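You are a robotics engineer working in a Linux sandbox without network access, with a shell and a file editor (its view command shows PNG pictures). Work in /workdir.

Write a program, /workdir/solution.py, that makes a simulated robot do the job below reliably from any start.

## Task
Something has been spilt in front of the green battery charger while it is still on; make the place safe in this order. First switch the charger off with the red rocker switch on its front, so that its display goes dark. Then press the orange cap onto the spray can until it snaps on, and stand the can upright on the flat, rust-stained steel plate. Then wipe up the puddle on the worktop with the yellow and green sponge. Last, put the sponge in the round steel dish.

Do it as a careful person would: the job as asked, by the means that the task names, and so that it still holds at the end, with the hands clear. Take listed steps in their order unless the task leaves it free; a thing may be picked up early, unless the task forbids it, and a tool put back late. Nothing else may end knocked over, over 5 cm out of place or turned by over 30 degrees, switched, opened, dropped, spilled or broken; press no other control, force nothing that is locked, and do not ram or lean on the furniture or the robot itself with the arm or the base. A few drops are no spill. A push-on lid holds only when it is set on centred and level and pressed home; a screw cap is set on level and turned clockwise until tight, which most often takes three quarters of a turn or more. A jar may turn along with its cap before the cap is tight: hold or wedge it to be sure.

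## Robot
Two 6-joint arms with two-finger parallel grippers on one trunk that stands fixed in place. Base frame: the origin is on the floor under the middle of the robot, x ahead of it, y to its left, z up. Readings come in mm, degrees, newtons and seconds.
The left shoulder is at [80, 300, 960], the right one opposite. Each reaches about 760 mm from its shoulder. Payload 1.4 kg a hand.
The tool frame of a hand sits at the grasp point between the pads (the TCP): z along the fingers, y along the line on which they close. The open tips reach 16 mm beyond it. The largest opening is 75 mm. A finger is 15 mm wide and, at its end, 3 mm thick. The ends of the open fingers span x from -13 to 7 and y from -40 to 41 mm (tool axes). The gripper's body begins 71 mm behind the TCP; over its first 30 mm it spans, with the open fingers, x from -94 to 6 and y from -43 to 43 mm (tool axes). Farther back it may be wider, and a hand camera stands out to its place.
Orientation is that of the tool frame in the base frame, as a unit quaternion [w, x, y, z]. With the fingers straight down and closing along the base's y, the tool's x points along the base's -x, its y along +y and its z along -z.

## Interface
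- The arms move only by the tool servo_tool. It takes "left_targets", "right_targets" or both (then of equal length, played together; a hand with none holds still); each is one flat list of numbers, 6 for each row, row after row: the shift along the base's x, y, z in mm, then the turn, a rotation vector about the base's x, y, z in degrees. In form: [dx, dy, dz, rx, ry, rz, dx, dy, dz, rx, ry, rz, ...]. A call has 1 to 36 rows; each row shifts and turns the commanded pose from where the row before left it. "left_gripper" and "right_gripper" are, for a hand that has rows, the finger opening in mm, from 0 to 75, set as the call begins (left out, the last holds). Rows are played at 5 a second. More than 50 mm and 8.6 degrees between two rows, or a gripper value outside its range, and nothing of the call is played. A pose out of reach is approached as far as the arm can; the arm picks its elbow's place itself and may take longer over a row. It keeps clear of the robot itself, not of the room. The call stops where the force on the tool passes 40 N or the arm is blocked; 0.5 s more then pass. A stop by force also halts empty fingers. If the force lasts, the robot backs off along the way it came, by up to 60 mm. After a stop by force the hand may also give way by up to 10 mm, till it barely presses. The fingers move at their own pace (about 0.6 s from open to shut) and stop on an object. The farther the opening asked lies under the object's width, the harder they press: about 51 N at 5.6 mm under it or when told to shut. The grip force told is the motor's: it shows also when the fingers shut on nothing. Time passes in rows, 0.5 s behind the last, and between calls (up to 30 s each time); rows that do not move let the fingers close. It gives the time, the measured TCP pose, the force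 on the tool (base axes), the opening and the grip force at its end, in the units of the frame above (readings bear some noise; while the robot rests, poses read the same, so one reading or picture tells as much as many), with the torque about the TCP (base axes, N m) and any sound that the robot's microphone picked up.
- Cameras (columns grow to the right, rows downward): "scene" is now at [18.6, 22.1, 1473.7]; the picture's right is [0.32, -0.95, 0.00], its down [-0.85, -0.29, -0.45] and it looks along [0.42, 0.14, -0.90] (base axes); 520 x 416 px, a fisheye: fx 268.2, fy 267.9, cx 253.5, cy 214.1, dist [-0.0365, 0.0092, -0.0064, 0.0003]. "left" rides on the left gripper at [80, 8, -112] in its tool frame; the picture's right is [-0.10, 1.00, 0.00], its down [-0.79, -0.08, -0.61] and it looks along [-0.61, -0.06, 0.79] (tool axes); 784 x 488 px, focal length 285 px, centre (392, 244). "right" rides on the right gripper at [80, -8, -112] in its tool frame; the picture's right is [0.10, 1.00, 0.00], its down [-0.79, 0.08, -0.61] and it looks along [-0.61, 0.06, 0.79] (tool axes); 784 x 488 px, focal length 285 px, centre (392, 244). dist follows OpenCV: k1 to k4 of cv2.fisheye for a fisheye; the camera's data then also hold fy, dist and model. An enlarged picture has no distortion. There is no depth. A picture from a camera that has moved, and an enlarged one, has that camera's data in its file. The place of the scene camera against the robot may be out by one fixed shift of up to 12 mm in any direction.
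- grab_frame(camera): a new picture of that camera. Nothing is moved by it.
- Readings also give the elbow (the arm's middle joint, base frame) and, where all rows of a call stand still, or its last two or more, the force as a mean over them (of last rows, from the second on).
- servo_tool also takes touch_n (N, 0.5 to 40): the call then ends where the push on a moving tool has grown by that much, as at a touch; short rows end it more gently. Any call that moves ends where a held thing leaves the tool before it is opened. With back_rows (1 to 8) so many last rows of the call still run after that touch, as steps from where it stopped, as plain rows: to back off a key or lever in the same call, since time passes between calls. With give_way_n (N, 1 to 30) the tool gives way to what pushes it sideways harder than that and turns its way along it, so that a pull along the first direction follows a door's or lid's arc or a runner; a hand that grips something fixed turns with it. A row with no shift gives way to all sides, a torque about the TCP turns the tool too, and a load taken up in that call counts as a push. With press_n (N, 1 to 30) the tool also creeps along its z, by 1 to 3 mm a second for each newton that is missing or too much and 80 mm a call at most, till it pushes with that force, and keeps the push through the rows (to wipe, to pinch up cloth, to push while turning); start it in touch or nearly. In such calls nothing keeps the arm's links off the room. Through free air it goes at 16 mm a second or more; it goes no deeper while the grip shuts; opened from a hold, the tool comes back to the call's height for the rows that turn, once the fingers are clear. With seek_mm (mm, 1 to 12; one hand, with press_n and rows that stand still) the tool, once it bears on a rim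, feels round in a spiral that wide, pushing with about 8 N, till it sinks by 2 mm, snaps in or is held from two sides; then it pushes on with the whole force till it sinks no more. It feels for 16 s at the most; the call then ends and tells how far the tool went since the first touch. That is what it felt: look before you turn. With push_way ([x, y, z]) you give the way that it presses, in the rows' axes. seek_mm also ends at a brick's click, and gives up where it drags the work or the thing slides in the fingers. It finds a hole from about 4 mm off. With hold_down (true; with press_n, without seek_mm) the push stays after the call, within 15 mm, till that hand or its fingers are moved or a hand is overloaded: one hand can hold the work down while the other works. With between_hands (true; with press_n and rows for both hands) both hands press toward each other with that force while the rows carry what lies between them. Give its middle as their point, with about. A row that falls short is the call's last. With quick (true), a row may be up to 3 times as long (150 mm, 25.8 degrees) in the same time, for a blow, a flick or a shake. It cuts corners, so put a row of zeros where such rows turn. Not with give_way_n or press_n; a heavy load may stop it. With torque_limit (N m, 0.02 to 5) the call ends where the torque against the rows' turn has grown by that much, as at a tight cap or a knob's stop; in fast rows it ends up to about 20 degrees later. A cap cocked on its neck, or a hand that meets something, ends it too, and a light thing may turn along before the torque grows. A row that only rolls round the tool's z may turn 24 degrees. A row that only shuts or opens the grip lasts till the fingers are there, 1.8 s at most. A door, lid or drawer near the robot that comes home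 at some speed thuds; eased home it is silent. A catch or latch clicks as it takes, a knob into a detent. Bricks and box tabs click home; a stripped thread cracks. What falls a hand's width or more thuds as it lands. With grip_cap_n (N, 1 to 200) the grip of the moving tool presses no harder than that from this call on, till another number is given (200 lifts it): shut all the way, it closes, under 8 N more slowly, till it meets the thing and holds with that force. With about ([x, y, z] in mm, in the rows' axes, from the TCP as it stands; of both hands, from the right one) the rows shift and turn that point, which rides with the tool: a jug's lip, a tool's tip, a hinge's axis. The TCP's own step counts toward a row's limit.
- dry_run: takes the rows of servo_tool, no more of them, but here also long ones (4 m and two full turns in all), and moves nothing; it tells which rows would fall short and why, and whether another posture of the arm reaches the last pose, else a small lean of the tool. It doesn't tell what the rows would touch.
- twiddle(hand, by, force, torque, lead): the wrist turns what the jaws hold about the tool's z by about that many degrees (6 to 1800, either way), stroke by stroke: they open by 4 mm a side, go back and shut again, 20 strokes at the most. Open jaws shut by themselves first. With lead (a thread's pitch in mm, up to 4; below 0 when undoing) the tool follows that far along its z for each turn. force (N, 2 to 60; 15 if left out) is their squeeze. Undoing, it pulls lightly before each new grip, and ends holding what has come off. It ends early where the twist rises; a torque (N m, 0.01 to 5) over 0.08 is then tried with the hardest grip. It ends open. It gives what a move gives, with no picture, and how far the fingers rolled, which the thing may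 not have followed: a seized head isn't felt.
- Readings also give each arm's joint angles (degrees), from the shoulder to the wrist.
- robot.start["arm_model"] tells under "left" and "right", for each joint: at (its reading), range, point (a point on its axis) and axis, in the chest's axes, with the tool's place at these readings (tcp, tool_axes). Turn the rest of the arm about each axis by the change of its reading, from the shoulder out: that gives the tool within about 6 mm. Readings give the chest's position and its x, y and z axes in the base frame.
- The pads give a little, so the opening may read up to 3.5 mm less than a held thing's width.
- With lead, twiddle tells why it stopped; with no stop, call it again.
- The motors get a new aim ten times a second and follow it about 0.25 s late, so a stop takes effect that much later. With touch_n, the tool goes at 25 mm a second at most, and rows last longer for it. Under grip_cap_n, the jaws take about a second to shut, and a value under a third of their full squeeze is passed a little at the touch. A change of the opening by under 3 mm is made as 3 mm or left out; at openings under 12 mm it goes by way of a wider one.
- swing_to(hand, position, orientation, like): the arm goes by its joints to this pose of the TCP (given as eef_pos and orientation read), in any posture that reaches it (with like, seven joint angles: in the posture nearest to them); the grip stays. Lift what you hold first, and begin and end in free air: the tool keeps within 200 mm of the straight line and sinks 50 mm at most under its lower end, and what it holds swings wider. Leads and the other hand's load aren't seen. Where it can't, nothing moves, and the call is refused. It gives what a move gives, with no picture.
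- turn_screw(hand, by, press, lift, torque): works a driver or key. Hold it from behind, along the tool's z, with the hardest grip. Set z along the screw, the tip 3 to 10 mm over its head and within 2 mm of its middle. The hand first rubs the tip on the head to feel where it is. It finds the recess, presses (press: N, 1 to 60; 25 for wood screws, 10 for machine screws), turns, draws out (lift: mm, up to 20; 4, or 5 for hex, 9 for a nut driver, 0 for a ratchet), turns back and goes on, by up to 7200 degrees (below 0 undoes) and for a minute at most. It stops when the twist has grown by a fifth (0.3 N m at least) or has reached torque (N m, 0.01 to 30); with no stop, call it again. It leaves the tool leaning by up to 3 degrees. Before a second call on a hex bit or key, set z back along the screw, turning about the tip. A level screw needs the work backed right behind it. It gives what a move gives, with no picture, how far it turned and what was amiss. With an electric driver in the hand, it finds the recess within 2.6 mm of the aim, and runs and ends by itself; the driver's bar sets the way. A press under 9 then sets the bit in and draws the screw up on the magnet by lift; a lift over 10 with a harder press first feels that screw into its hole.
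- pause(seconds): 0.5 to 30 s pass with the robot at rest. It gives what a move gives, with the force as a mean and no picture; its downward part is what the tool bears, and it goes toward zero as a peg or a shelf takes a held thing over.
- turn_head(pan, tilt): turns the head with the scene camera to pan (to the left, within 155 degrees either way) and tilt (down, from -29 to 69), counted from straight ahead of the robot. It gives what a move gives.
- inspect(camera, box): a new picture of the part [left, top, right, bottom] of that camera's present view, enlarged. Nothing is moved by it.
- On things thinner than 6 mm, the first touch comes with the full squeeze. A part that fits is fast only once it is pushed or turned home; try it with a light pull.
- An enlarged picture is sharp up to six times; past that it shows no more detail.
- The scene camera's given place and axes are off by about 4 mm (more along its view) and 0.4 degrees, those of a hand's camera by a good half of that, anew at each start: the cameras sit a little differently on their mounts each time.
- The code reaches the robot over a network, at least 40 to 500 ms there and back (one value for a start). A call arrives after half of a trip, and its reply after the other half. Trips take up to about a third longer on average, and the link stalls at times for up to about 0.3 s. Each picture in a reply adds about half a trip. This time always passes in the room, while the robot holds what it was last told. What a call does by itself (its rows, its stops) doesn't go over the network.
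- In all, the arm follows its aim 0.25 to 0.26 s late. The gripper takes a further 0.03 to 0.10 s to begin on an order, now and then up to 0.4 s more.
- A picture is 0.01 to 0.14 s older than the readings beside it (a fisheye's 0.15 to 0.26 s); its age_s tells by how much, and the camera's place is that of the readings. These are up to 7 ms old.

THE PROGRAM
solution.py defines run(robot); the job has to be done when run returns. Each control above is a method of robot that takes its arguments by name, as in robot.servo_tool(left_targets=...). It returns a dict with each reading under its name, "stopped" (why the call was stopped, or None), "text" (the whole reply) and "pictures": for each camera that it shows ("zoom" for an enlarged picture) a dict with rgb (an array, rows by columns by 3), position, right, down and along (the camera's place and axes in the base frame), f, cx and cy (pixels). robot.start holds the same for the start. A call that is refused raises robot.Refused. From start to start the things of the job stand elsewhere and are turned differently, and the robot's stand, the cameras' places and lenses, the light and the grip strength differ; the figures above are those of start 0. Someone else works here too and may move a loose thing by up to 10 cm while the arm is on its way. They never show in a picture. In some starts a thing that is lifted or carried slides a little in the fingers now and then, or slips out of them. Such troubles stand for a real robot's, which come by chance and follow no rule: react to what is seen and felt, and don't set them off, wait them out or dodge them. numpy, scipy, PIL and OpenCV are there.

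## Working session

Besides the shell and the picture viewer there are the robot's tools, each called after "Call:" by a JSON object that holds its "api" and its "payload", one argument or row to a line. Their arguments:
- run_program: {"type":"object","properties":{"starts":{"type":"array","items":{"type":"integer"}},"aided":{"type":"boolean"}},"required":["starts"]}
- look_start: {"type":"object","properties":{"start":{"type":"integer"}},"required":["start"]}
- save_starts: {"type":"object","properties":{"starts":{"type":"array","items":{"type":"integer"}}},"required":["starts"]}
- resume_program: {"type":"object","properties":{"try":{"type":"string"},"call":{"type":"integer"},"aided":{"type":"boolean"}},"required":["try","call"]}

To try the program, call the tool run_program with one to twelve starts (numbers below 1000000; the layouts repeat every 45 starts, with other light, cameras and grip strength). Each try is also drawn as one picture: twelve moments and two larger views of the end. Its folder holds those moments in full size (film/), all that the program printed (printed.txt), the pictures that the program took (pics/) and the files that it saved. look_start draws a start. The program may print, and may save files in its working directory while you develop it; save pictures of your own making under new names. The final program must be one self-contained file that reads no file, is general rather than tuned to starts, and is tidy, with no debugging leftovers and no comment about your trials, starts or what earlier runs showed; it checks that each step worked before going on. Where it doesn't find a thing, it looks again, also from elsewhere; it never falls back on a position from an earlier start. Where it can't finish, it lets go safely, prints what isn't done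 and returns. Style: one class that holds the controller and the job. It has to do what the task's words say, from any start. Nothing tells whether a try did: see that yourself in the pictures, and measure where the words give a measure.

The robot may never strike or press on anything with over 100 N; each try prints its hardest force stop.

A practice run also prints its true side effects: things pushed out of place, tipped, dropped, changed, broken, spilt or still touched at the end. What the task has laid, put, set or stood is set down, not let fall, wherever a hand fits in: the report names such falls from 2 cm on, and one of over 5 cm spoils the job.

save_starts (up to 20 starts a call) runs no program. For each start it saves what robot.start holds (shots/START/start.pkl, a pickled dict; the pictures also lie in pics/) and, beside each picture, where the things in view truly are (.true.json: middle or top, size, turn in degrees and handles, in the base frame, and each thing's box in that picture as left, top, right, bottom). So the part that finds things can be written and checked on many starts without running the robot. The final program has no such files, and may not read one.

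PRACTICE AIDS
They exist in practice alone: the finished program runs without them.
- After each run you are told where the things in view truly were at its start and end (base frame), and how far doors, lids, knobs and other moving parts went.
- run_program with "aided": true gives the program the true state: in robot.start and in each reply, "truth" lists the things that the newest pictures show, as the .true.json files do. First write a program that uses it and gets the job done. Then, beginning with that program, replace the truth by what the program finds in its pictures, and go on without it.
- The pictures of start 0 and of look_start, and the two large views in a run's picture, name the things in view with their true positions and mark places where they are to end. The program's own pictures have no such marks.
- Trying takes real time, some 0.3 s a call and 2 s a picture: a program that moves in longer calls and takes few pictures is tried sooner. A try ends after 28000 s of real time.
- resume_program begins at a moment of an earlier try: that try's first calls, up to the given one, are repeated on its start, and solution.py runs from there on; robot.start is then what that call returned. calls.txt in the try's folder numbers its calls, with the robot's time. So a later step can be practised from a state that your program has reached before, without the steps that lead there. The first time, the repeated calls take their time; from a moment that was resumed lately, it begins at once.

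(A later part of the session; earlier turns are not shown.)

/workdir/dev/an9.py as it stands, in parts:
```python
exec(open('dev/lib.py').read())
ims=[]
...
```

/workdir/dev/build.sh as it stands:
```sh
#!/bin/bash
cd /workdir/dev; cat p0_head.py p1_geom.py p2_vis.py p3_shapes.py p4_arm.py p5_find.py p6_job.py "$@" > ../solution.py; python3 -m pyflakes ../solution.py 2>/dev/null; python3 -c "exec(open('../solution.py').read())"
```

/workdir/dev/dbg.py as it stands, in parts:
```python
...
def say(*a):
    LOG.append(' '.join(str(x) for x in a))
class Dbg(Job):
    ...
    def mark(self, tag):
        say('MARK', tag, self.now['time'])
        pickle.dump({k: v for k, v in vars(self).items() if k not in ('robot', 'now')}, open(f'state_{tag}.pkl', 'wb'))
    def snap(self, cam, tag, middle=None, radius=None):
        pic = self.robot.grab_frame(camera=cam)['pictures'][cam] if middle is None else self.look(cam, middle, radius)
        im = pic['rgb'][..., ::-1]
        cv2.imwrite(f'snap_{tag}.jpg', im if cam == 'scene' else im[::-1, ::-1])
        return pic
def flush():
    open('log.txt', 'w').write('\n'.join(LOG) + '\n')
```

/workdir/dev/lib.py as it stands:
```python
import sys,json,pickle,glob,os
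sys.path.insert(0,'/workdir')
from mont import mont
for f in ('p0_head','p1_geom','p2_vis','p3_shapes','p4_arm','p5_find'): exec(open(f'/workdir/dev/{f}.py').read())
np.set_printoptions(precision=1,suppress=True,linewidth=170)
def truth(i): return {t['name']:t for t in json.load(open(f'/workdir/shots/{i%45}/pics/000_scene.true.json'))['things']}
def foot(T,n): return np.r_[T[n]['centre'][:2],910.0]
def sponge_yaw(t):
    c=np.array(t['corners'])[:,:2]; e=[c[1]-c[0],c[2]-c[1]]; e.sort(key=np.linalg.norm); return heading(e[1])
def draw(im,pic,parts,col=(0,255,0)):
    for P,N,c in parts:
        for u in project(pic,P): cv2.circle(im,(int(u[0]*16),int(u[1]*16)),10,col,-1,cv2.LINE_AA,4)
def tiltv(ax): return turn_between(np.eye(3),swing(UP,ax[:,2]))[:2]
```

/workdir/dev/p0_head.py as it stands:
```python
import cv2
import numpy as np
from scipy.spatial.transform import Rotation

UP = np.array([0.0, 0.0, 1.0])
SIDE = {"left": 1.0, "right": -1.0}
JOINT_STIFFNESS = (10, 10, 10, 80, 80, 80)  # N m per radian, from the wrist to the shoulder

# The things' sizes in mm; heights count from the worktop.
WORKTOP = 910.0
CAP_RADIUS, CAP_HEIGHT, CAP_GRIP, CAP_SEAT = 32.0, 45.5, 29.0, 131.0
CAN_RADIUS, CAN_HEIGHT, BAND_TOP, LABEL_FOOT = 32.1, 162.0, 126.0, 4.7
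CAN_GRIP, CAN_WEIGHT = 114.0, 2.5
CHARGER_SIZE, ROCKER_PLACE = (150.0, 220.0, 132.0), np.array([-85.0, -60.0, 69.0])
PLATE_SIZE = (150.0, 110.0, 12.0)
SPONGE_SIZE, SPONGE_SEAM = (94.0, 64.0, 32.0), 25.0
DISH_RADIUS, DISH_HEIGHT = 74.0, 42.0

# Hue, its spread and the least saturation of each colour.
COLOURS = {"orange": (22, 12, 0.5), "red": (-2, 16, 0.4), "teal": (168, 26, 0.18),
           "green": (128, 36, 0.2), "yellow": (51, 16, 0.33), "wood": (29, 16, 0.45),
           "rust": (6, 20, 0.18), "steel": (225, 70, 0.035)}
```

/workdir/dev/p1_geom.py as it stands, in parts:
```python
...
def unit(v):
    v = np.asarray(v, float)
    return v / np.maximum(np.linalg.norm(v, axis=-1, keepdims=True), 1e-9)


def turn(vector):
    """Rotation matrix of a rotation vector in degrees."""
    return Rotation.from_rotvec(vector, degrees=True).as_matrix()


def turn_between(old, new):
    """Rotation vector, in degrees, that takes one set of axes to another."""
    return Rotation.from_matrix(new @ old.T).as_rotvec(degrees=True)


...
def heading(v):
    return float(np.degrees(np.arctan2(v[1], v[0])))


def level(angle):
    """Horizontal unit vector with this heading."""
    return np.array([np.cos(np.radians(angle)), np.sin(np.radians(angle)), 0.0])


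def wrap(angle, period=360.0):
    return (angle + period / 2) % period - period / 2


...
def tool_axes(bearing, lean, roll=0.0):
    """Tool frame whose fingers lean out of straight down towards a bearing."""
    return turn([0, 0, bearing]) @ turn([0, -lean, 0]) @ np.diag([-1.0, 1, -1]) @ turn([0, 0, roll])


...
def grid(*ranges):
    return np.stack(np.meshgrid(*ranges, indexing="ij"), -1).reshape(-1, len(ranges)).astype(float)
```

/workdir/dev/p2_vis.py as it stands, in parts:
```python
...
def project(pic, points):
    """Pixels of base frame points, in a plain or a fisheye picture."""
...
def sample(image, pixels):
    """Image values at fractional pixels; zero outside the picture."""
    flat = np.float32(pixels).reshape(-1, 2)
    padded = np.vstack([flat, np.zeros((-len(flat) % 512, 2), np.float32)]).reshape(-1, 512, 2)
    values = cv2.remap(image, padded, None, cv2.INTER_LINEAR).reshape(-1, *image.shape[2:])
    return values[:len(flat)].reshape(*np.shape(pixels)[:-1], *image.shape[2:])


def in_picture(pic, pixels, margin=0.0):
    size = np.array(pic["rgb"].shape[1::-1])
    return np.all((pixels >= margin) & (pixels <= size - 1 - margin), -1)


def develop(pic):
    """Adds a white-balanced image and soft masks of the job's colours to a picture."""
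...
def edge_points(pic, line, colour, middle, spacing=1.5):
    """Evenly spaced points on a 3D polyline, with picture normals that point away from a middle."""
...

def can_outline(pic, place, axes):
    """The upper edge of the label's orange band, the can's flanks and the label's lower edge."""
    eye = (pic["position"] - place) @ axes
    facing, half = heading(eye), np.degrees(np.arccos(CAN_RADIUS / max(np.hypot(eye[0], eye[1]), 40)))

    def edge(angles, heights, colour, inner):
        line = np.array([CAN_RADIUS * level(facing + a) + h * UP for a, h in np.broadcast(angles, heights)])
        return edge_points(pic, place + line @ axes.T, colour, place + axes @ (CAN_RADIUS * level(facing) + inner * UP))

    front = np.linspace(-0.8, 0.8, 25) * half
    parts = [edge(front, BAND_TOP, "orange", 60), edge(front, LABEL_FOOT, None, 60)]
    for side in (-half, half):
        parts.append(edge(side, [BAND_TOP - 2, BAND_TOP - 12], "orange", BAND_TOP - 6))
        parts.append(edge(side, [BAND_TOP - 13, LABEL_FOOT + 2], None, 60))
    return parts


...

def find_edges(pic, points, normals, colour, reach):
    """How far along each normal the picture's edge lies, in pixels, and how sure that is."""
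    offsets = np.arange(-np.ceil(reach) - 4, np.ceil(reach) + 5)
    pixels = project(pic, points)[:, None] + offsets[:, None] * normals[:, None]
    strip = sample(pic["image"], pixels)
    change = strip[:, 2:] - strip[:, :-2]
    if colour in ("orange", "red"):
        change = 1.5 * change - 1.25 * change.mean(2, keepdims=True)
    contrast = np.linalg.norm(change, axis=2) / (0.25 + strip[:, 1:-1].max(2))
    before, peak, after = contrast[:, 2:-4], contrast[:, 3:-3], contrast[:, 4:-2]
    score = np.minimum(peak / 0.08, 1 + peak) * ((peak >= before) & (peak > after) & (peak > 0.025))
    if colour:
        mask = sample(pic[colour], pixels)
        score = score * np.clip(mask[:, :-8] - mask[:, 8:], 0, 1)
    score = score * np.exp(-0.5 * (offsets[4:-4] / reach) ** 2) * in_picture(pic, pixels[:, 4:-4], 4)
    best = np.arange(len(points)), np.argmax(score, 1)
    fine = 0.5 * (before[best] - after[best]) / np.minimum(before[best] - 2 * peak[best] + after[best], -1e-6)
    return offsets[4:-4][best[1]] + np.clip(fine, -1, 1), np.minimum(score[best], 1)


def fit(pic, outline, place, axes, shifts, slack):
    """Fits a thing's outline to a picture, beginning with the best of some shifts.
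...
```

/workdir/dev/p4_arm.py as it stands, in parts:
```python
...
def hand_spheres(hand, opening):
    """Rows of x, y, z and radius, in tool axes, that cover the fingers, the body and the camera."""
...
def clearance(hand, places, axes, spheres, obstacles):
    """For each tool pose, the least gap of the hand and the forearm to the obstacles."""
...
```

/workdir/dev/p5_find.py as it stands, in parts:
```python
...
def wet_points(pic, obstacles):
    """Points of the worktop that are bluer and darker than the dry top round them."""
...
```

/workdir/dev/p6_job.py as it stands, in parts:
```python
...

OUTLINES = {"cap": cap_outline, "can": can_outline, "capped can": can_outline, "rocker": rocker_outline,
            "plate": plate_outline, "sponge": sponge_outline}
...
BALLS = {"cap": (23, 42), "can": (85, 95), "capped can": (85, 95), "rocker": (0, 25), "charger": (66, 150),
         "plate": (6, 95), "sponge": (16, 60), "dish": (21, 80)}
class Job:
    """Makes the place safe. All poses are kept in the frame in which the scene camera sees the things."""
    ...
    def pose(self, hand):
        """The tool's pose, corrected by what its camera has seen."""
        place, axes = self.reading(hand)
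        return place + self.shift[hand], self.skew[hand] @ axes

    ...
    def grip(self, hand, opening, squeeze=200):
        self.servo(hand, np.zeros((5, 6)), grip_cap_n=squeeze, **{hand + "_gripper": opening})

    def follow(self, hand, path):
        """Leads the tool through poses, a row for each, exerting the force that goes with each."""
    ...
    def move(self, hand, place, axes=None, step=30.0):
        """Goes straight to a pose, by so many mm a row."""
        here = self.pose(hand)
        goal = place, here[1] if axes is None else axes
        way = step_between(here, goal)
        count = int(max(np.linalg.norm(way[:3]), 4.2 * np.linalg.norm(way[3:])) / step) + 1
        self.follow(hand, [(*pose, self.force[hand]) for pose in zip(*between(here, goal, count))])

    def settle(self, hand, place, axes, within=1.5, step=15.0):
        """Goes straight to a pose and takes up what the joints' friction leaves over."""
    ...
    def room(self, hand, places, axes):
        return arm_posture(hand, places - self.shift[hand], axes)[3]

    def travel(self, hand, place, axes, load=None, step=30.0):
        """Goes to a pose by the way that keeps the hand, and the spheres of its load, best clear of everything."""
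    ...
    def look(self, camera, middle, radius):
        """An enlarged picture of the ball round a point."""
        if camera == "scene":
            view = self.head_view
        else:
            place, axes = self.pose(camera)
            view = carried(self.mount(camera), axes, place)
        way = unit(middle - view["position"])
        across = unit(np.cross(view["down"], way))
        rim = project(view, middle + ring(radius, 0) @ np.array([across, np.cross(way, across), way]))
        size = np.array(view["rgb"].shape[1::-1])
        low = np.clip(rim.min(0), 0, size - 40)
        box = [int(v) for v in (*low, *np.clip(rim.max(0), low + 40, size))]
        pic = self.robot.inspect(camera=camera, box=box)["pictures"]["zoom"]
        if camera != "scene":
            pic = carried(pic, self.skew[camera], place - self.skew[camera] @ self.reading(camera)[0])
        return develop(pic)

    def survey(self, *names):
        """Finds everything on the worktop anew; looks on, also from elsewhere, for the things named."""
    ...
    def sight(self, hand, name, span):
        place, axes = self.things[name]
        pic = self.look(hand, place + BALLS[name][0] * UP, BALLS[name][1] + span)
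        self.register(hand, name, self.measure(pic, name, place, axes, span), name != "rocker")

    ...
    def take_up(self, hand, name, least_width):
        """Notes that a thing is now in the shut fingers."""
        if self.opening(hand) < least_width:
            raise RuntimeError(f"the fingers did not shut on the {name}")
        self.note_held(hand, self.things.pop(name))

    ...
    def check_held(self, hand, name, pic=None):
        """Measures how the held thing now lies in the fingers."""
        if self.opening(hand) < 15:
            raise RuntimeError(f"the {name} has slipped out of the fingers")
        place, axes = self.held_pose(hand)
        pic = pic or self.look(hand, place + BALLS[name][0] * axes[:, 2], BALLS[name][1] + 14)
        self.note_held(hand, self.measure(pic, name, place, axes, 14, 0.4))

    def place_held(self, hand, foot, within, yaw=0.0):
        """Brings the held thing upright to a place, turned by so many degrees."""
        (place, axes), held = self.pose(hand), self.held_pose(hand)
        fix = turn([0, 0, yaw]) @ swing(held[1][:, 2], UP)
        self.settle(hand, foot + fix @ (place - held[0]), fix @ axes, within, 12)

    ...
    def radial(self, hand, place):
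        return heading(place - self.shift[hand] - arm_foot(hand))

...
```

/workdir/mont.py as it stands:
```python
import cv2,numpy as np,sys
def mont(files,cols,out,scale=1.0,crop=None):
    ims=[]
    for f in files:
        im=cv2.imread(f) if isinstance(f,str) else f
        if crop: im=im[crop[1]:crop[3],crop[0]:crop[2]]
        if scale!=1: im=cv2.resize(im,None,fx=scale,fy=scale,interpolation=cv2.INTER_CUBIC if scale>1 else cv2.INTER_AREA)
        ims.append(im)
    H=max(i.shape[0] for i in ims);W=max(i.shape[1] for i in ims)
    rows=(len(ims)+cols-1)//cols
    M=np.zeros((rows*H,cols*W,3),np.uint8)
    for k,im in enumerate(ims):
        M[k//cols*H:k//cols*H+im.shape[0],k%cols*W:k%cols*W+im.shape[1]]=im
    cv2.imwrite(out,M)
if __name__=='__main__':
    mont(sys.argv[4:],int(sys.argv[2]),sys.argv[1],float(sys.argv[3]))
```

View /workdir/v/m1.png

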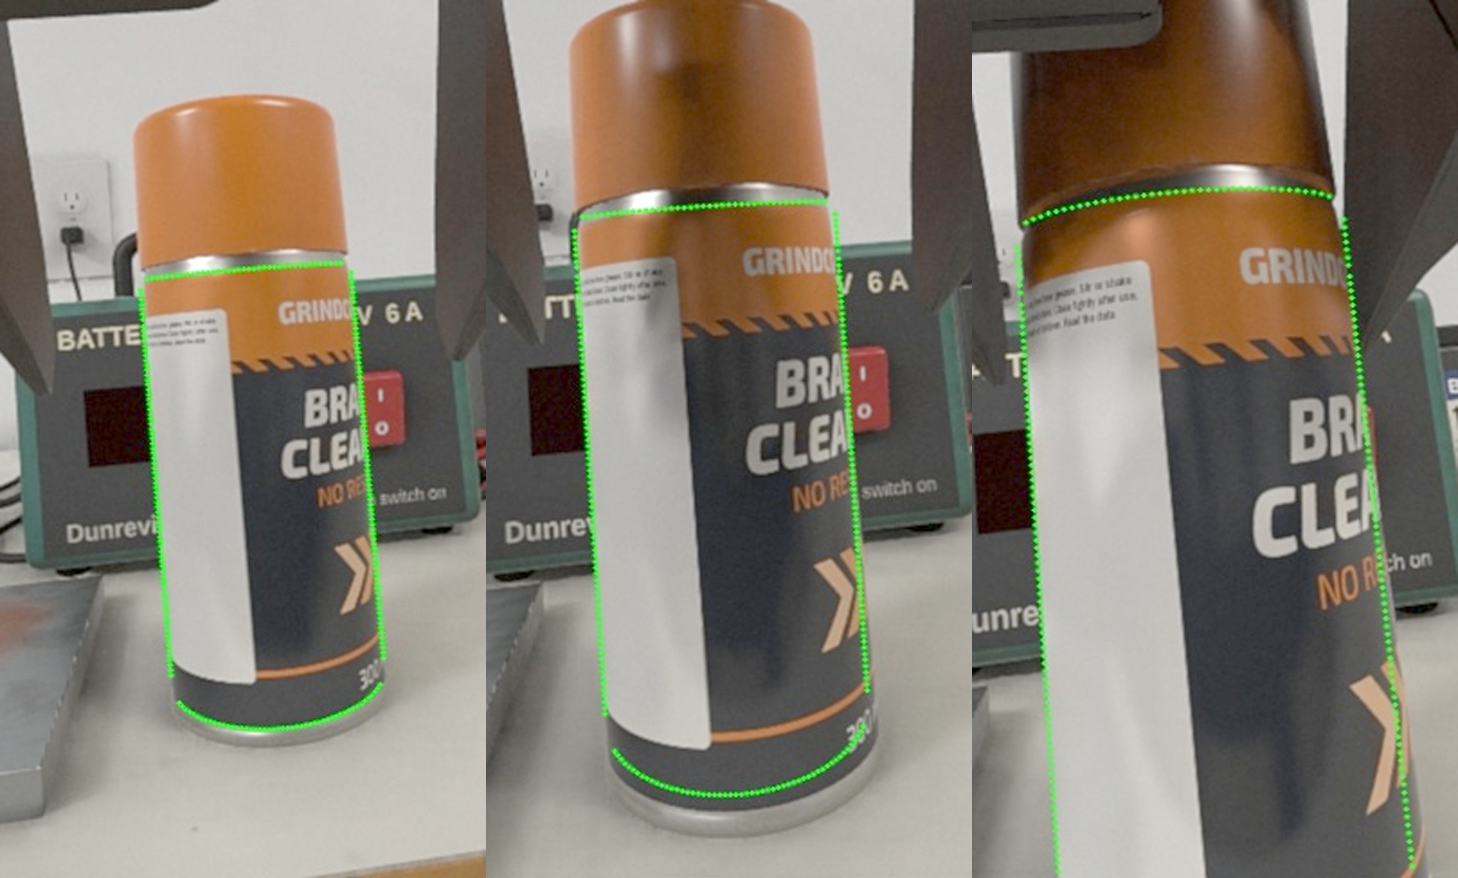

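```bash
cd /workdir; python3 - <<'E'
s=open('dev/p2_vis.py').read()
a=s.index('def can_outline('); b=s.index('def find_edges(')
s=s[:a]+'''def can_outline(pic, place, axes, capped=False):
    """The upper edge of the label's orange band, the can's flanks and the label's lower edge."""
    eye = (pic["position"] - place) @ axes
    facing, half = heading(eye), np.degrees(np.arccos(CAN_RADIUS / max(np.hypot(eye[0], eye[1]), 40)))

    def edge(angles, heights, colour, inner):
        line = np.array([CAN_RADIUS * level(facing + a) + h * UP for a, h in np.broadcast(angles, heights)])
        return edge_points(pic, place + line @ axes.T, colour, place + axes @ (CAN_RADIUS * level(facing) + inner * UP))

    front = np.linspace(-0.8, 0.8, 25) * half
    parts = [edge(front, BAND_TOP, "orange", 60), edge(front, LABEL_FOOT, None, 60)]
    for side in (-half, half):
        parts.append(edge(side, [BAND_TOP - 3, BAND_TOP - 12], "orange", BAND_TOP - 6))
        parts.append(edge(side, [BAND_TOP - 13, LABEL_FOOT + 2], None, 60))
        if capped:
            parts.append(edge(side, [CAP_SEAT + 2, CAP_SEAT + 38], "orange", CAP_SEAT + 20))
    return parts


def capped_can_outline(pic, place, axes):
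    return can_outline(pic, place, axes, True)


def best_shift(pic, parts, shifts, gap):
    """The shift that best puts each edge on a contrast, with its colour, if it has one, inside it only."""
    score, window = np.zeros(len(shifts)), (int(gap) | 1,) * 2
    for points, normals, colour in parts:
        layer = cv2.blur(pic[colour or "value"], window)
        pixels, step = project(pic, points[::2] + shifts[:, None]), gap * normals[::2]
        if colour:
            gain = sample(layer, pixels - step) - sample(layer, pixels + step)
        else:
            gain = 0.3 * np.minimum(np.abs(sample(layer, pixels - step / 2) - sample(layer, pixels + step / 2)) / 0.15, 1)
        score += np.sum(gain * in_picture(pic, pixels, gap), 1)
    return shifts[np.argmax(score)]


'''+s[b:]
open('dev/p2_vis.py','w').write(s)
s=open('dev/p6_job.py').read()
s=s.replace('"capped can": can_outline','"capped can": capped_can_outline')
open('dev/p6_job.py','w').write(s)
E
cat > dev/an10.py <<'E'
exec(open('dev/lib.py').read()); exec(open('dev/p6_job.py').read())
import time
for f in sorted(sum([glob.glob(a) for a in sys.argv[1:]],[])):
    pic,name,place,axes,a,k=pickle.load(open(f,'rb')); pic=develop(pic); span=a[0]
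    s=f'{f[5:-4]} sp{span}'
    for depth,slack in ((span,3),(0,3),(0,0.3)):
        steps=np.arange(-span,span+1,2.0)
        way = unit(place + BALLS[name][0] * axes[:, 2] - pic["position"]); across = unit(np.cross(pic["down"], way))
        sh=grid(steps,steps,np.arange(-(depth//6)*6,depth+1,6))@np.array([across, np.cross(way, across), way])
        t=time.time();p,ax,share=fit(pic,OUTLINES[name],place,axes,sh,(20,20,20,slack,slack,slack))
        h=120*('can' in name)
        s+=f' | {p+h*ax[:,2]-place-h*axes[:,2]} {turn_between(axes,ax)[:2]} {share:.2f} {time.time()-t:.1f}s'
    print(s.replace('  ',' '))
E
python3 dev/an10.py 'runs/013_start0/fit*can.pkl'
```

```text
013_start0/fit08_can sp30 | [-0.9 -1.6 3.4] [-0.3 -3.5] 0.60 0.3s | [-0.8 -1.6 3.4] [-0.3 -3.4] 0.60 0.0s | [-0.6 -1.6 1.4] [ 0.2 -0.2] 0.61 0.0s
013_start0/fit10_can sp10 | [ 0.6 -2.3 -1.5] [0.3 1. ] 1.00 0.0s | [ 0.6 -2.3 -1.5] [0.3 1. ] 1.00 0.0s | [ 0.5 -2.3 -1. ] [0.1 0.1] 0.99 0.0s
013_start0/fit12_can sp6 | [ 0.6 0. -1.5] [-0.  0.9] 1.00 0.0s | [ 0.6 0. -1.5] [-0.  0.9] 1.00 0.0s | [ 0.3 0.1 -1.1] [-0.1 0.2] 1.00 0.0s
013_start0/fit14_can sp6 | [-1.9 -0.8 0.3] [-0.1 0. ] 0.98 0.0s | [-1.9 -0.8 0.3] [-0.1 0. ] 0.98 0.0s | [-1.9 -0.8 0.3] [-0.1 0. ] 0.98 0.0s
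013_start0/fit15_capped can sp36 | [ 2.3 -1.6 -2. ] [-0.5 -0.6] 0.81 0.2s | [ 2.3 -1.6 -2. ] [-0.5 -0.6] 0.81 0.0s | [ 3.3 -1.8 -2.2] [-0.3 -0.1] 0.93 0.0s
013_start0/fit16_capped can sp10 | [4.1 4.2 1.6] [0.3 1.7] 0.95 0.0s | [4.1 4.2 1.6] [0.3 1.7] 0.95 0.0s | [1.6 4.5 2.1] [0.1 0.1] 0.68 0.0s
013_start0/fit17_capped can sp6 | [4.1 0.9 6.6] [ 0.4 -1.1] 0.38 0.0s | [3.6 0.9 3.6] [-0.1 4.7] 0.53 0.0s | [-1.1 0.5 4.9] [0.2 0.1] 0.32 0.0s
013_start0/fit18_capped can sp14 | [12.7 3.  0.8] [-0.3 2.4] 0.55 0.0s | [ 0.9 1.7 -0.7] [-0.3 2.1] 0.47 0.0s | [-0.2 1.6 0.1] [-0.1 0.1] 0.42 0.0s
013_start0/fit19_capped can sp14 | [ 5.  1.9 -0.4] [-0.7 2.3] 0.51 0.0s | [-0.8 -0.1 0.1] [0.1 0.3] 0.32 0.0s | [-0.8 -0.1 0.3] [0.2 0. ] 0.32 0.0s
```

```bash
cd /workdir; cat >> dev/p6_job.py <<'E'

    # ------------------------------------------------------------ the sponge

    def sponge_grasps(self, hand, choices):
        """Tool poses across the sponge's width, for rows of yaw, lean, side tilt and offset, and their merit."""
        place, axes = self.things["sponge"]
        yaw, lean, tilt, offset = choices.T
        frames = (turn(np.outer(yaw + heading(axes[:, 0]), UP)) @ turn(np.outer(tilt, [1, 0, 0]))
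                  @ turn(np.outer(-lean, [0, 1, 0])) @ tool_axes(0, 0))
        spheres, obstacles = hand_spheres(hand, 75), self.obstacles("sponge", "worktop")
        lowest = np.min((spheres[:, :3] @ frames.swapaxes(1, 2))[..., 2] - spheres[:, 3], 1)
        height = np.maximum(9 - lowest, SPONGE_GRIP)
        places = place + np.outer(offset, level(heading(axes[:, 0]))) + np.outer(height, UP)
        merit = np.min([clearance(hand, places, frames, spheres, obstacles), self.room(hand, places, frames),
                        self.room(hand, places + 45 * UP, frames) + 8], 0).clip(None, 25)
        return places, frames, merit - 0.35 * abs(tilt) - 0.25 * abs(wrap(yaw, 180)) - 0.1 * abs(offset) - 2 * (height - SPONGE_GRIP)

    def working_grasp(self, hand):
        """The best grasp with which the sponge, kept flat, can also be brought into the dish."""
        choices = grid([-8, 0, 8, 172, 180, 188], np.arange(40, 57, 2), [0], [-14, 0, 14])
        places, frames, merit = self.sponge_grasps(hand, choices)
        sponge, dish = self.things["sponge"][0], self.things["dish"][0]
        onward = turn(np.outer(self.radial(hand, dish) - np.array([heading(f[:, 2]) for f in frames]), UP))
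        over = dish + (onward @ (places - sponge)[..., None])[..., 0] + (DISH_HEIGHT + 12) * UP
        merit = np.minimum(merit, self.room(hand, over, onward @ frames))
        return choices[np.argmax(merit)], merit.max()

    def take_sponge(self, hand, choice):
        def grasp():
            return (part[0] for part in self.sponge_grasps(hand, choice[None])[:2])

        place, axes = grasp()
        self.grip(hand, 75)
        self.travel(hand, place - 45 * axes[:, 2] + 50 * UP, axes)
        self.sight(hand, "sponge", 36)
        place, axes = grasp()
        self.settle(hand, place - 10 * axes[:, 2] + 26 * UP, axes, 2.5)
        self.sight(hand, "sponge", 10)
        self.settle(hand, *grasp(), 2, 8)
        self.grip(hand, 0, 25)
        self.take_up(hand, "sponge", 20)
E
sed -i 's/SPONGE_SIZE, SPONGE_SEAM = (94.0, 64.0, 32.0), 25.0/SPONGE_SIZE, SPONGE_SEAM, SPONGE_GRIP = (94.0, 64.0, 32.0), 25.0, 21.0/' dev/p0_head.py
cat > dev/fake.py <<'E'
exec(open('dev/lib.py').read()); exec(open('dev/p6_job.py').read())
def fake(i):
    T=truth(i); j=Job.__new__(Job); sw=np.array(T['charger switch']['centre'])
    j.shift={h:np.zeros(3) for h in SIDE}; j.skew={h:np.eye(3) for h in SIDE}; j.edge=sw[0]-219
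    j.things={'charger':(sw+[81,60,-69],np.eye(3)),'can':(foot(T,'brake cleaner can'),np.eye(3)),'cap':(foot(T,'lid'),np.eye(3)),'plate':(foot(T,'steel plate'),turn([0,0,T['steel plate']['yaw']])),
      'sponge':(foot(T,'sponge'),turn([0,0,sponge_yaw(T['sponge'])])),'dish':(foot(T,'steel parts dish'),np.eye(3))}
    j.sw=sw
    return j
E
cat > dev/an11.py <<'E'
exec(open('dev/fake.py').read())
o=[]
for i in range(45):
    j=fake(i); c,m=j.working_grasp('right'); o.append(f"{i}: {c.astype(int)} {m:.0f}")
print('; '.join(o).replace('  ',' '))
E
python3 dev/an11.py
cat > dev/e5.py <<'E'
def run(robot):
    j = Dbg(robot); h = 'right'
    try:
        j.survey('sponge', 'dish')
        pic = j.look('scene', np.array([580, -80, 910.]), 150)
        W = wet_points(pic, j.obstacles('worktop')); say([(len(w), w.min(0), w.max(0)) for w in W])
        c, m = j.working_grasp(h); say(c, m)
        j.take_sponge(h, c)
        j.move(h, j.pose(h)[0] + 30 * UP, step=10)
        j.check_held(h, 'sponge')
        mid = W[0].mean(0)
        j.place_held(h, mid + 20 * UP - 75 * level(j.radial(h, mid) + 90), 3, j.radial(h, mid) - heading(j.pose(h)[1][:, 2]))
        j.snap(h, 'a'); j.snap('scene', 'b', mid, 120)
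        j.mark('wipe')
    except RuntimeError as e:
        print('ERR', e)
    finally:
        flush()
E
dev/build.sh dbg.py e5.py
```

```text
0: [180 52  0  0] 23; 1: [180 52  0  0] 23; 2: [180 52  0  0] 23; 3: [172 52  0 -14] -13; 4: [-8 52 0 14] 4; 5: [180 52  0  0] 23; 6: [-8 44 0 14] -19; 7: [188 40  0 -14] 12; 8: [180 52  0  0] 23; 9: [180 52  0  0] 23; 10: [180 52  0  0] 23; 11: [172 42  0  0] -15; 12: [ 0 52 0 14] 22; 13: [180 52  0  0] 23; 14: [180 52  0  0] 23; 15: [180 54  0 14] 18; 16: [172 54  0 14] 16; 17: [-8 52 0 14] 13; 18: [172 44  0  0] -15; 19: [180 52  0  0] 23; 20: [180 52  0  0] 23; 21: [180 54  0 14] 18; 22: [188 52  0 -14] -6; 23: [188 52  0 -14] 11; 24: [180 52  0  0] 23; 25: [180 52  0  0] 23; 26: [180 52  0  0] 23; 27: [188 54  0 14] -7; 28: [172 52  0 14] 16; 29: [180 52  0  0] 23; 30: [180 52  0  0] 23; 31: [180 52  0  0] 23; 32: [180 52  0  0] 23; 33: [180 40  0 -14] 4; 34: [180 52  0  0] 23; 35: [-8 40 0 14] -10; 36: [180 52  0  0] 23; 37: [180 52  0  0] 23; 38: [180 52  0  0] 23; 39: [172 52  0  0] 21; 40: [188 54  0 14] 16; 41: [-8 52 0 14] -10; 42: [180 54  0 14] 18; 43: [188 54  0 14] 16; 44: [180 54  0 14] 18
```

Call:
{"api": "resume_program", "payload": {
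  "try": "013_start0",
  "call": 104
}}

```text
start 0: the program ran to its end; ended at 146 s after 12 calls; force stops 0; side effects: sponge was laid on the spill, not wiped over it; picture: runs/014_start0/film.png
truly, at the start (base frame, mm): charger switch middle [669.0, 180.0, 979.0], turned to 12.0 degrees (shut -12.0, open 12.0); brake cleaner can middle [546.0, 249.0, 991.0], turned -34.0 degrees; steel plate middle [570.0, 365.0, 916.0], turned 0.0 degrees; sponge middle [512.0, -203.0, 926.0]; steel parts dish middle [664.0, -301.0, 931.0], turned -100.0 degrees; lid middle [550.0, 140.0, 933.0], turned -90.0 degrees; eighth drawer middle [660.0, -505.0, 757.0], slid to 0.0 (shut 0.0, open 420.0)
truly, at the end (base frame, mm): charger switch middle [669.0, 180.0, 977.0], turned to -12.0 degrees (shut -12.0, open 12.0); brake cleaner can middle [564.0, 367.0, 1003.0], turned -22.0 degrees; steel plate middle [570.0, 365.0, 916.0], turned 0.0 degrees; sponge middle [512.0, -203.0, 926.0]; steel parts dish middle [664.0, -301.0, 931.0], turned -100.0 degrees; 13 mm wrench middle [816.0, -160.0, 914.0], turned 10.0 degrees; air hose middle [841.0, -325.0, 916.0]; black charger clamp middle [755.0, 33.0, 919.0], turned 180.0 degrees; seventh drawer middle [660.0, 49.0, 757.0], slid to 0.0 (shut 0.0, open 420.0); lid middle [564.0, 367.0, 1075.0], turned -92.0 degrees; eighth drawer middle [660.0, -505.0, 757.0], slid to 0.0 (shut 0.0, open 420.0); red charger clamp middle [787.0, 54.0, 937.0], turned -162.0 degrees; socket case lid middle [621.0, 634.0, 920.0], turned to -0.0 degrees (shut 180.0, open 0.0)
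truly, parts that move: charger switch turns from -12 (shut) to 12 (open) degrees: 12 at the start, -12 to 12 on the way, -12 at the end; eighth drawer slides from 0 (shut) to 420 (open) mm: 0 at the start, 0 to 0 on the way, 0 at the end; socket case lid turns from 180 (shut) to 0 (open) degrees: -0 at the start, -0 to -0 on the way, -0 at the end; seventh drawer slides from 0 (shut) to 420 (open) mm: 0 at the start, 0 to 0 on the way, 0 at the end; sixth drawer slides from 0 (shut) to 420 (open) mm: 0 at the start, 0 to 0 on the way, 0 at the end
ERR the sponge is not where it was
```

```bash
cd /workdir/runs/014_start0; cat log.txt | sed 's/  */ /g' | cut -c1-200; tail -1 calls.txt; python3 ../../mont.py ../../v/m1.png 3 0.6 fit*.jpg snap*.jpg
```

```text
survey 460.0 sponge [ 511.6 -207.3] 87 charger [748.6 235.1] -1 capped can [573.3 369. ] 0 dish [ 664.5 -307. ] 0
[(1377, array([ 552. , -119.5, 910. ]), array([609. , -50.5, 910. ]))]
[ 0. 52. 0. 0.] 21.78061724025263
t139 r n5 [0. 0. 0.] -> [ 238.7 -519.1 1108.3] lag [0. 0. 0.1 0. 0. 0. ] op74.9 g0.1 
t144 r n20 [270.8 276.4 -98.4] -> [ 498.3 -255.2 1016.9] lag [-11.2 -12.5 7.1 -0.1 -0.7 -5.4] op74.9 g0.1 
 fit01 sponge d [-1. 4.2 0. ] rot [ 1.2 1.8 -1.4] share 0.55 dist 221
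 shift [-2.3 -1.9 0.6] skew [-1.2 -1.8 0. ]
t146 r n5 [ 15. 42. -53.3] -> [ 512.1 -216.1 966. ] lag [ 1.1 -1. 1.8 -0.1 -0. 0.3] op74.9 g0.1 
 fit02 sponge d [-0.6 1.6 1.8] rot [ 2.5 -0.8 -0.9] share 0.47 dist 159
116 146.3 s inspect[ WARN:0@0.014] global loadsave.cpp:275 findDecoder imread_('snap*.jpg'): can't open/read file: check file path/integrity
Traceback (most recent call last):
  File "/workdir/runs/014_start0/../../mont.py", line 16, in <module>
    mont(sys.argv[4:],int(sys.argv[2]),sys.argv[1],float(sys.argv[3]))
    ~~~~^^^^^^^^^^^^^^^^^^^^^^^^^^^^^^^^^^^^^^^^^^^^^^^^^^^^^^^^^^^^^^
  File "/workdir/runs/014_start0/../../mont.py", line 7, in mont
    if scale!=1: im=cv2.resize(im,None,fx=scale,fy=scale,interpolation=cv2.INTER_CUBIC if scale>1 else cv2.INTER_AREA)
                    ~~~~~~~~~~^^^^^^^^^^^^^^^^^^^^^^^^^^^^^^^^^^^^^^^^^^^^^^^^^^^^^^^^^^^^^^^^^^^^^^^^^^^^^^^^^^^^^^^^
cv2.error: OpenCV(4.12.0) /io/opencv/modules/imgproc/src/resize.cpp:4208: error: (-215:Assertion failed) !ssize.empty() in function 'resize'
```

View /workdir/v/m1.png

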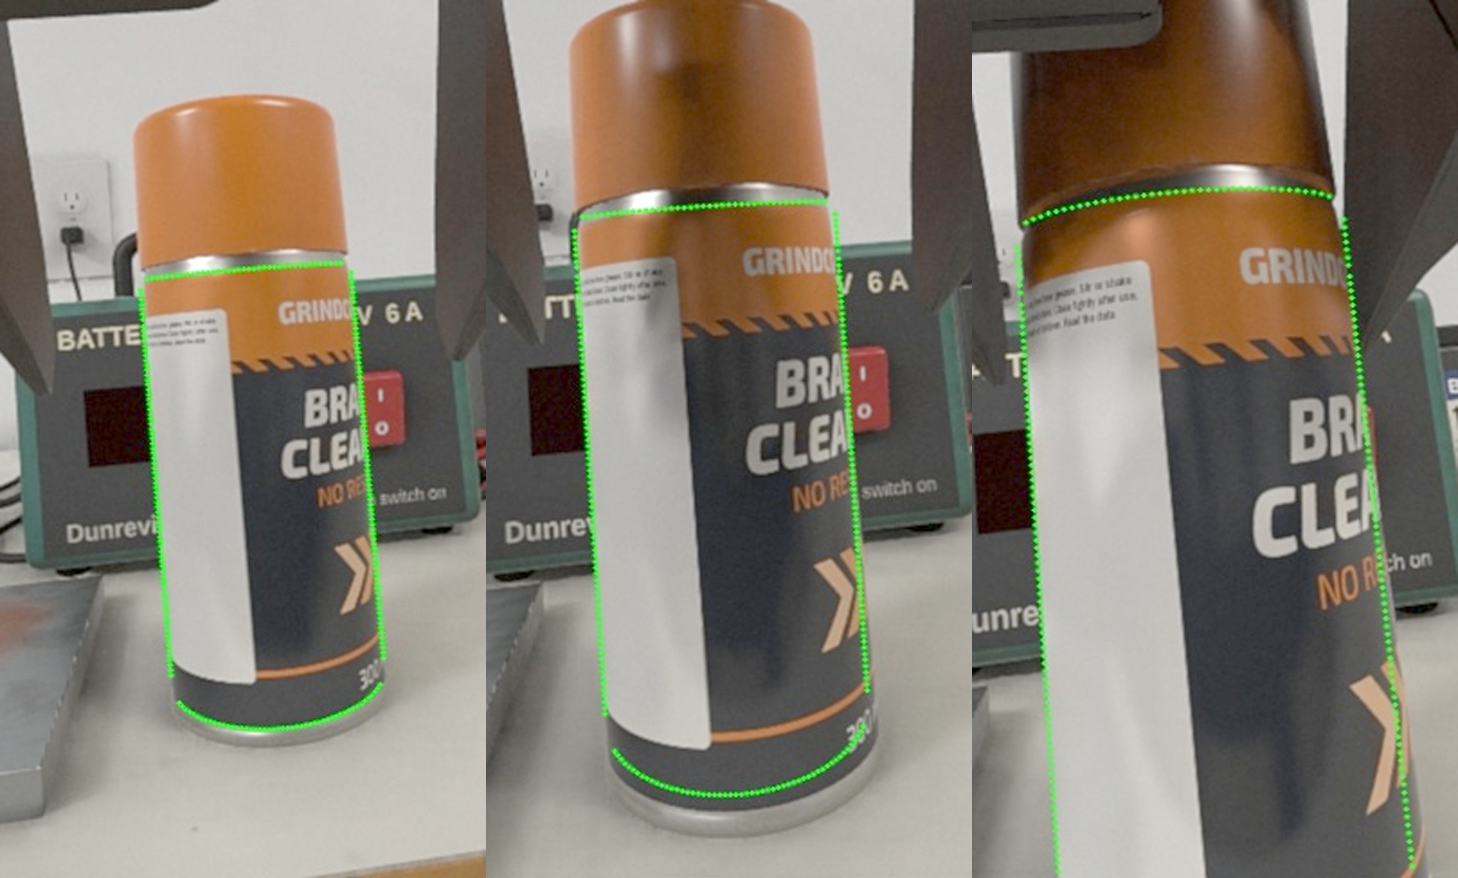

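```bash
cd /workdir; python3 - <<'E'
exec(open('dev/lib.py').read())
ims=[]
for n in (1,2):
    pic,name,place,axes,a,k=pickle.load(open(glob.glob(f'runs/014_start0/fit0{n}*.pkl')[0],'rb')); pic=develop(pic)
    ims.append(cv2.imread(glob.glob(f'runs/014_start0/fit0{n}*.jpg')[0]))
    ims.append(np.uint8(255*np.dstack([0*pic['green'],pic['green'],pic['yellow']]))[::-1,::-1])
    hsv=cv2.cvtColor(pic['image'],cv2.COLOR_RGB2HSV)
    for h in (10,32):
        print(n,h,sample(hsv,project(pic,place+axes@[-47 if h==10 else 0,0,h])).round(2).tolist())
mont(ims,2,'v/m1.png',0.7)
E
```

```text
1 10 [45.13999938964844, 0.5899999737739563, 0.41999998688697815]
1 32 [136.14999389648438, 0.23000000417232513, 0.2800000011920929]
2 10 [45.13999938964844, 0.5799999833106995, 0.4699999988079071]
2 32 [148.0500030517578, 0.14000000059604645, 0.3100000023841858]
```

View /workdir/v/m1.png

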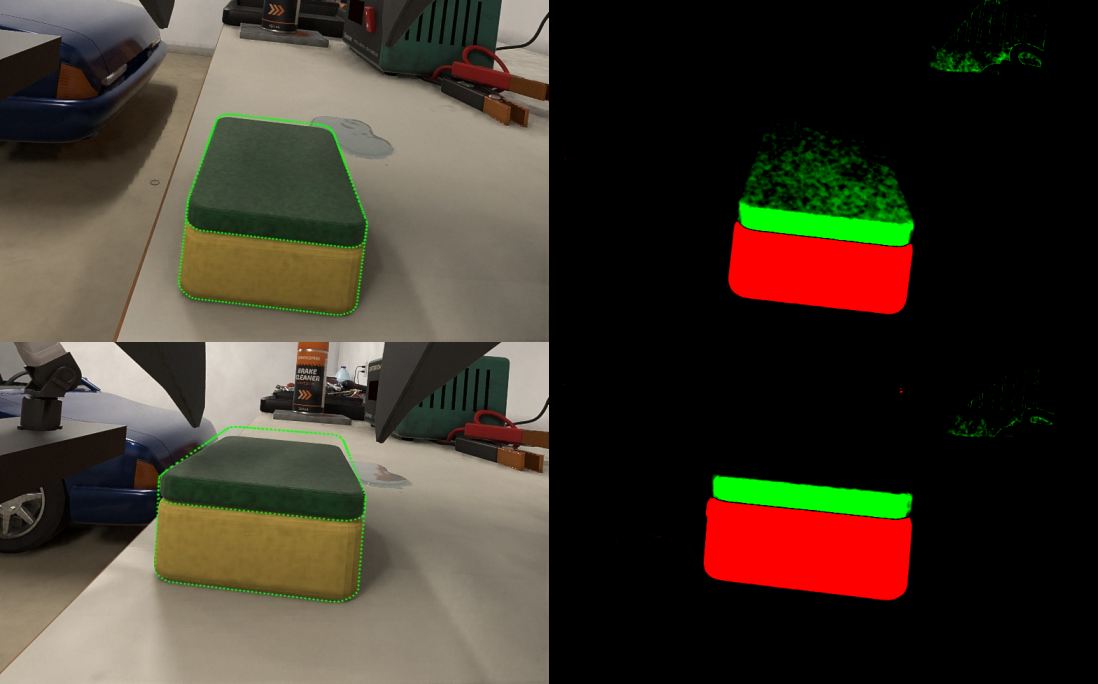

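```bash
cd /workdir; sed -i 's/"green": (128, 36, 0.2)/"green": (132, 42, 0.055)/' dev/p0_head.py; python3 dev/an10.py 'runs/014_start0/fit*.pkl'; dev/build.sh dbg.py e5.py
```

```text
014_start0/fit01_sponge sp36 | [-1.  3.8 -0.9] [0.1 1.8] 0.99 0.3s | [-1.  3.8 -0.9] [0.1 1.8] 0.99 0.0s | [-0.5 4.3 -1. ] [0.1 0.6] 0.94 0.0s
014_start0/fit02_sponge sp10 | [-1.1 0.6 -0.7] [-1.4 0. ] 0.86 0.0s | [-1.1 0.6 -0.7] [-1.4 0. ] 0.86 0.0s | [-1.2 0.9 -0.8] [-1.2 0.1] 0.88 0.0s
```

Call:
{"api": "resume_program", "payload": {
  "try": "013_start0",
  "call": 104
}}

```text
start 0: the program ran to its end; ended at 156 s after 18 calls; force stops 0; side effects: sponge is still touched; sponge was laid on the spill, not wiped over it; picture: runs/015_start0/film.png
truly, at the start (base frame, mm): charger switch middle [669.0, 180.0, 979.0], turned to 12.0 degrees (shut -12.0, open 12.0); brake cleaner can middle [546.0, 249.0, 991.0], turned -34.0 degrees; steel plate middle [570.0, 365.0, 916.0], turned 0.0 degrees; sponge middle [512.0, -203.0, 926.0]; steel parts dish middle [664.0, -301.0, 931.0], turned -100.0 degrees; lid middle [550.0, 140.0, 933.0], turned -90.0 degrees; eighth drawer middle [660.0, -505.0, 757.0], slid to 0.0 (shut 0.0, open 420.0)
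truly, at the end (base frame, mm): charger switch middle [669.0, 180.0, 977.0], turned to -12.0 degrees (shut -12.0, open 12.0); brake cleaner can middle [564.0, 367.0, 1003.0], turned -22.0 degrees; steel plate middle [570.0, 365.0, 916.0], turned 0.0 degrees; sponge middle [515.0, -201.0, 957.0]; steel parts dish middle [664.0, -301.0, 931.0], turned -100.0 degrees; 13 mm wrench middle [816.0, -160.0, 914.0], turned 10.0 degrees; black charger clamp middle [755.0, 33.0, 919.0], turned 180.0 degrees; air hose middle [841.0, -325.0, 916.0]; seventh drawer middle [660.0, 49.0, 757.0], slid to 0.0 (shut 0.0, open 420.0); lid middle [564.0, 367.0, 1075.0], turned -92.0 degrees; red charger clamp middle [787.0, 54.0, 937.0], turned -162.0 degrees; eighth drawer middle [660.0, -505.0, 757.0], slid to 0.0 (shut 0.0, open 420.0); socket case lid middle [621.0, 634.0, 920.0], turned to -0.0 degrees (shut 180.0, open 0.0)
truly, parts that move: charger switch turns from -12 (shut) to 12 (open) degrees: 12 at the start, -12 to 12 on the way, -12 at the end; eighth drawer slides from 0 (shut) to 420 (open) mm: 0 at the start, 0 to 0 on the way, 0 at the end; socket case lid turns from 180 (shut) to 0 (open) degrees: -0 at the start, -0 to -0 on the way, -0 at the end; seventh drawer slides from 0 (shut) to 420 (open) mm: 0 at the start, 0 to 0 on the way, 0 at the end
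ERR the sponge is not where it was
```

```bash
cd /workdir/runs/015_start0; cat log.txt | sed 's/  */ /g' | cut -c1-200; tail -1 calls.txt; python3 ../../mont.py ../../v/m1.png 3 0.6 *.jpg
```

```text
survey 460.0 sponge [ 511.6 -207.3] 87 charger [744.7 232.9] 1 dish [ 664.5 -307. ] 0
[(1383, array([ 552. , -119.5, 910. ]), array([609. , -50.5, 910. ]))]
[ 0. 52. 0. 0.] 21.95074046482653
t140 r n5 [0. 0. 0.] -> [ 238.7 -519.1 1108.3] lag [0. 0. 0.1 0. 0. 0. ] op74.9 g0.1 
t144 r n20 [270.8 276.4 -98.4] -> [ 498.4 -255.1 1016. ] lag [-11.1 -12.4 6.2 -0.1 -0.4 -5.5] op74.9 g0.1 
 fit01 sponge d [-0.8 3.7 -0.6] rot [ 0.1 1.7 -1.5] share 0.99 dist 221
 shift [-2.4 -3.4 0.3] skew [-0.1 -1.7 0. ]
t146 r n5 [ 14.9 43.4 -52.1] -> [ 510.6 -216.2 964.2] lag [-0.3 -1.1 0. 0.1 0.1 0.5] op74.9 g0.1 
 fit02 sponge d [-1.2 0. -0.6] rot [-0.3 0.1 -0.1] share 0.87 dist 158
 shift [-1.2 -3.8 0.9] skew [ 0.2 -1.8 -0. ]
t148 r n5 [ -0.5 8.2 -32.7] -> [ 513.3 -207.2 929.8] lag [ 1.8 0.1 -2.3 0.5 0.2 0.6] op74.9 g0.1 
t149 r n1 [-1.8 -0.1 2.3] -> [ 511.6 -206.2 928.4] lag [ 1.8 1.2 -6. 0.8 0.9 0.7] op74.9 g0.1 
t150 r n1 [-0.1 -1.1 3.7] -> [ 512. -207. 932.1] lag [ 2.3 1.5 -5.9 0.8 1. 0.7] op74.9 g0.0 
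t154 r n5 [0. 0. 0.] -> [ 511.3 -206.3 938. ] lag [ 1.6 2.2 -0. 1. 0.1 0.7] op21.6 g20.3 
t155 r n4 [ 1.6 2.2 30. ] -> [ 512.2 -205.9 967.8] lag [ 0.9 0.4 -0.2 0.2 -0.3 0.3] op20.8 g21.4 
 fit03 sponge d [ 2.3 8.8 -2. ] rot [-0.3 -0.5 0.5] share 0.28 dist 149
122 155.4 s inspect
```

View /workdir/v/m1.png

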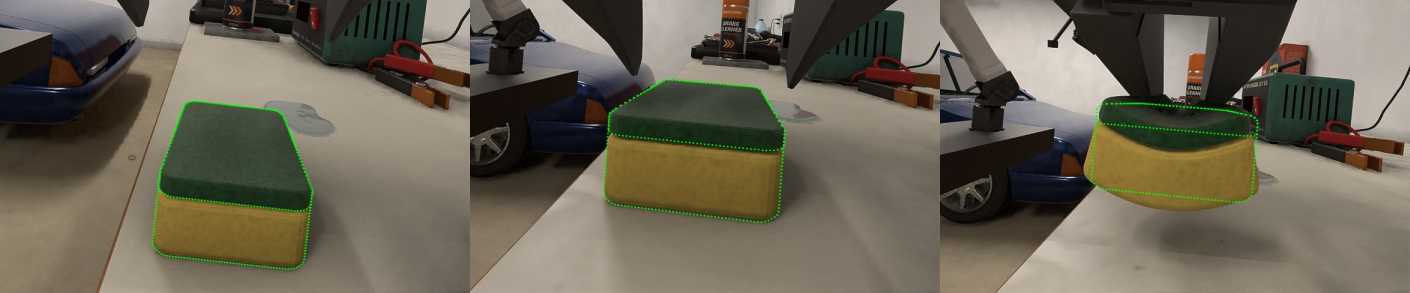

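```bash
cd /workdir; python3 - <<'E'
s=open('dev/p6_job.py').read()
s=s.replace('''        self.grip(hand, 0, 25)
''','''        self.grip(hand, 40)
''')
open('dev/p6_job.py','w').write(s)
E
cat > dev/e5.py <<'E'
def run(robot):
    j = Dbg(robot); h = 'right'
    try:
        j.survey('sponge', 'dish')
        def wet(tag):
            pic = j.look('scene', np.array([580, -80, 910.]), 130); cv2.imwrite(f'snap_{tag}.jpg', pic['rgb'][..., ::-1])
            W = wet_points(pic, j.obstacles('worktop')); say(tag, [(len(w), w.min(0)[:2], w.max(0)[:2]) for w in W[:4]]); return W
        W = wet('w0')
        c, m = j.working_grasp(h); say(c, m)
        j.take_sponge(h, c)
        j.move(h, j.pose(h)[0] + 30 * UP, step=10)
        j.snap(h, 'held')
        mid = W[0].mean(0); side = level(j.radial(h, mid) + 90)
        yaw = j.radial(h, mid) - heading(j.pose(h)[1][:, 2])
        for k, N in enumerate((2, 4, 4)):
            j.place_held(h, mid + 20 * UP + 75 * side, 3, yaw); yaw = 0
            p, a = j.pose(h); p = p - 20 * UP
            path = [(p + z * UP, a, np.zeros(3)) for z in (15, 10, 5, 0)] + [(p, a, -N * s * UP) for s in (.33, .66, 1)]
            path += [(p - d * side, a, -N * UP - 0.6 * N * side * min(d / 20, 1)) for d in np.arange(10, 76, 10)]
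            j.follow(h, path); j.snap(h, f'mid{k}')
            path = [(p - d * side, a, -N * UP - 0.6 * N * side) for d in np.arange(80, 151, 10)]
            p = path[-1][0]
            path += [(p, a, path[-1][2] * s) for s in (.66, .33, 0)] + [(p + z * UP, a, np.zeros(3)) for z in (10, 20, 30)]
            j.follow(h, path)
            j.move(h, p + 60 * UP - 80 * side - [60, 0, 0])
            wet(f'w{k + 1}')
    except RuntimeError as e:
        print('ERR', e)
    finally:
        flush()
E
dev/build.sh dbg.py e5.py
```

```text
(no output)
```

Call:
{"api": "resume_program", "payload": {
  "try": "013_start0",
  "call": 104
}}

```text
start 0: the program ran to its end; ended at 152 s after 17 calls; force stops 0; side effects: sponge is still touched; sponge was laid on the spill, not wiped over it; picture: runs/016_start0/film.png
truly, at the start (base frame, mm): charger switch middle [669.0, 180.0, 979.0], turned to 12.0 degrees (shut -12.0, open 12.0); brake cleaner can middle [546.0, 249.0, 991.0], turned -34.0 degrees; steel plate middle [570.0, 365.0, 916.0], turned 0.0 degrees; sponge middle [512.0, -203.0, 926.0]; steel parts dish middle [664.0, -301.0, 931.0], turned -100.0 degrees; lid middle [550.0, 140.0, 933.0], turned -90.0 degrees; eighth drawer middle [660.0, -505.0, 757.0], slid to 0.0 (shut 0.0, open 420.0)
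truly, at the end (base frame, mm): charger switch middle [669.0, 180.0, 977.0], turned to -12.0 degrees (shut -12.0, open 12.0); brake cleaner can middle [564.0, 367.0, 1003.0], turned -22.0 degrees; steel plate middle [570.0, 365.0, 916.0], turned 0.0 degrees; sponge middle [515.0, -203.0, 928.0]; steel parts dish middle [664.0, -301.0, 931.0], turned -100.0 degrees; 13 mm wrench middle [816.0, -160.0, 914.0], turned 10.0 degrees; seventh drawer middle [660.0, 49.0, 757.0], slid to 0.0 (shut 0.0, open 420.0); black charger clamp middle [755.0, 33.0, 919.0], turned 180.0 degrees; air hose middle [841.0, -325.0, 916.0]; lid middle [564.0, 367.0, 1075.0], turned -92.0 degrees; red charger clamp middle [787.0, 54.0, 937.0], turned -162.0 degrees; eighth drawer middle [660.0, -505.0, 757.0], slid to 0.0 (shut 0.0, open 420.0); socket case lid middle [621.0, 634.0, 920.0], turned to -0.0 degrees (shut 180.0, open 0.0)
truly, parts that move: charger switch turns from -12 (shut) to 12 (open) degrees: 12 at the start, -12 to 12 on the way, -12 at the end; eighth drawer slides from 0 (shut) to 420 (open) mm: 0 at the start, 0 to 0 on the way, 0 at the end; socket case lid turns from 180 (shut) to 0 (open) degrees: -0 at the start, -0 to -0 on the way, -0 at the end; seventh drawer slides from 0 (shut) to 420 (open) mm: 0 at the start, 0 to 0 on the way, 0 at the end
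ERR the right arm was stopped (stopped in row 2 (right hand): the held thing left the tool; the commanded pose is now the measured one)
```

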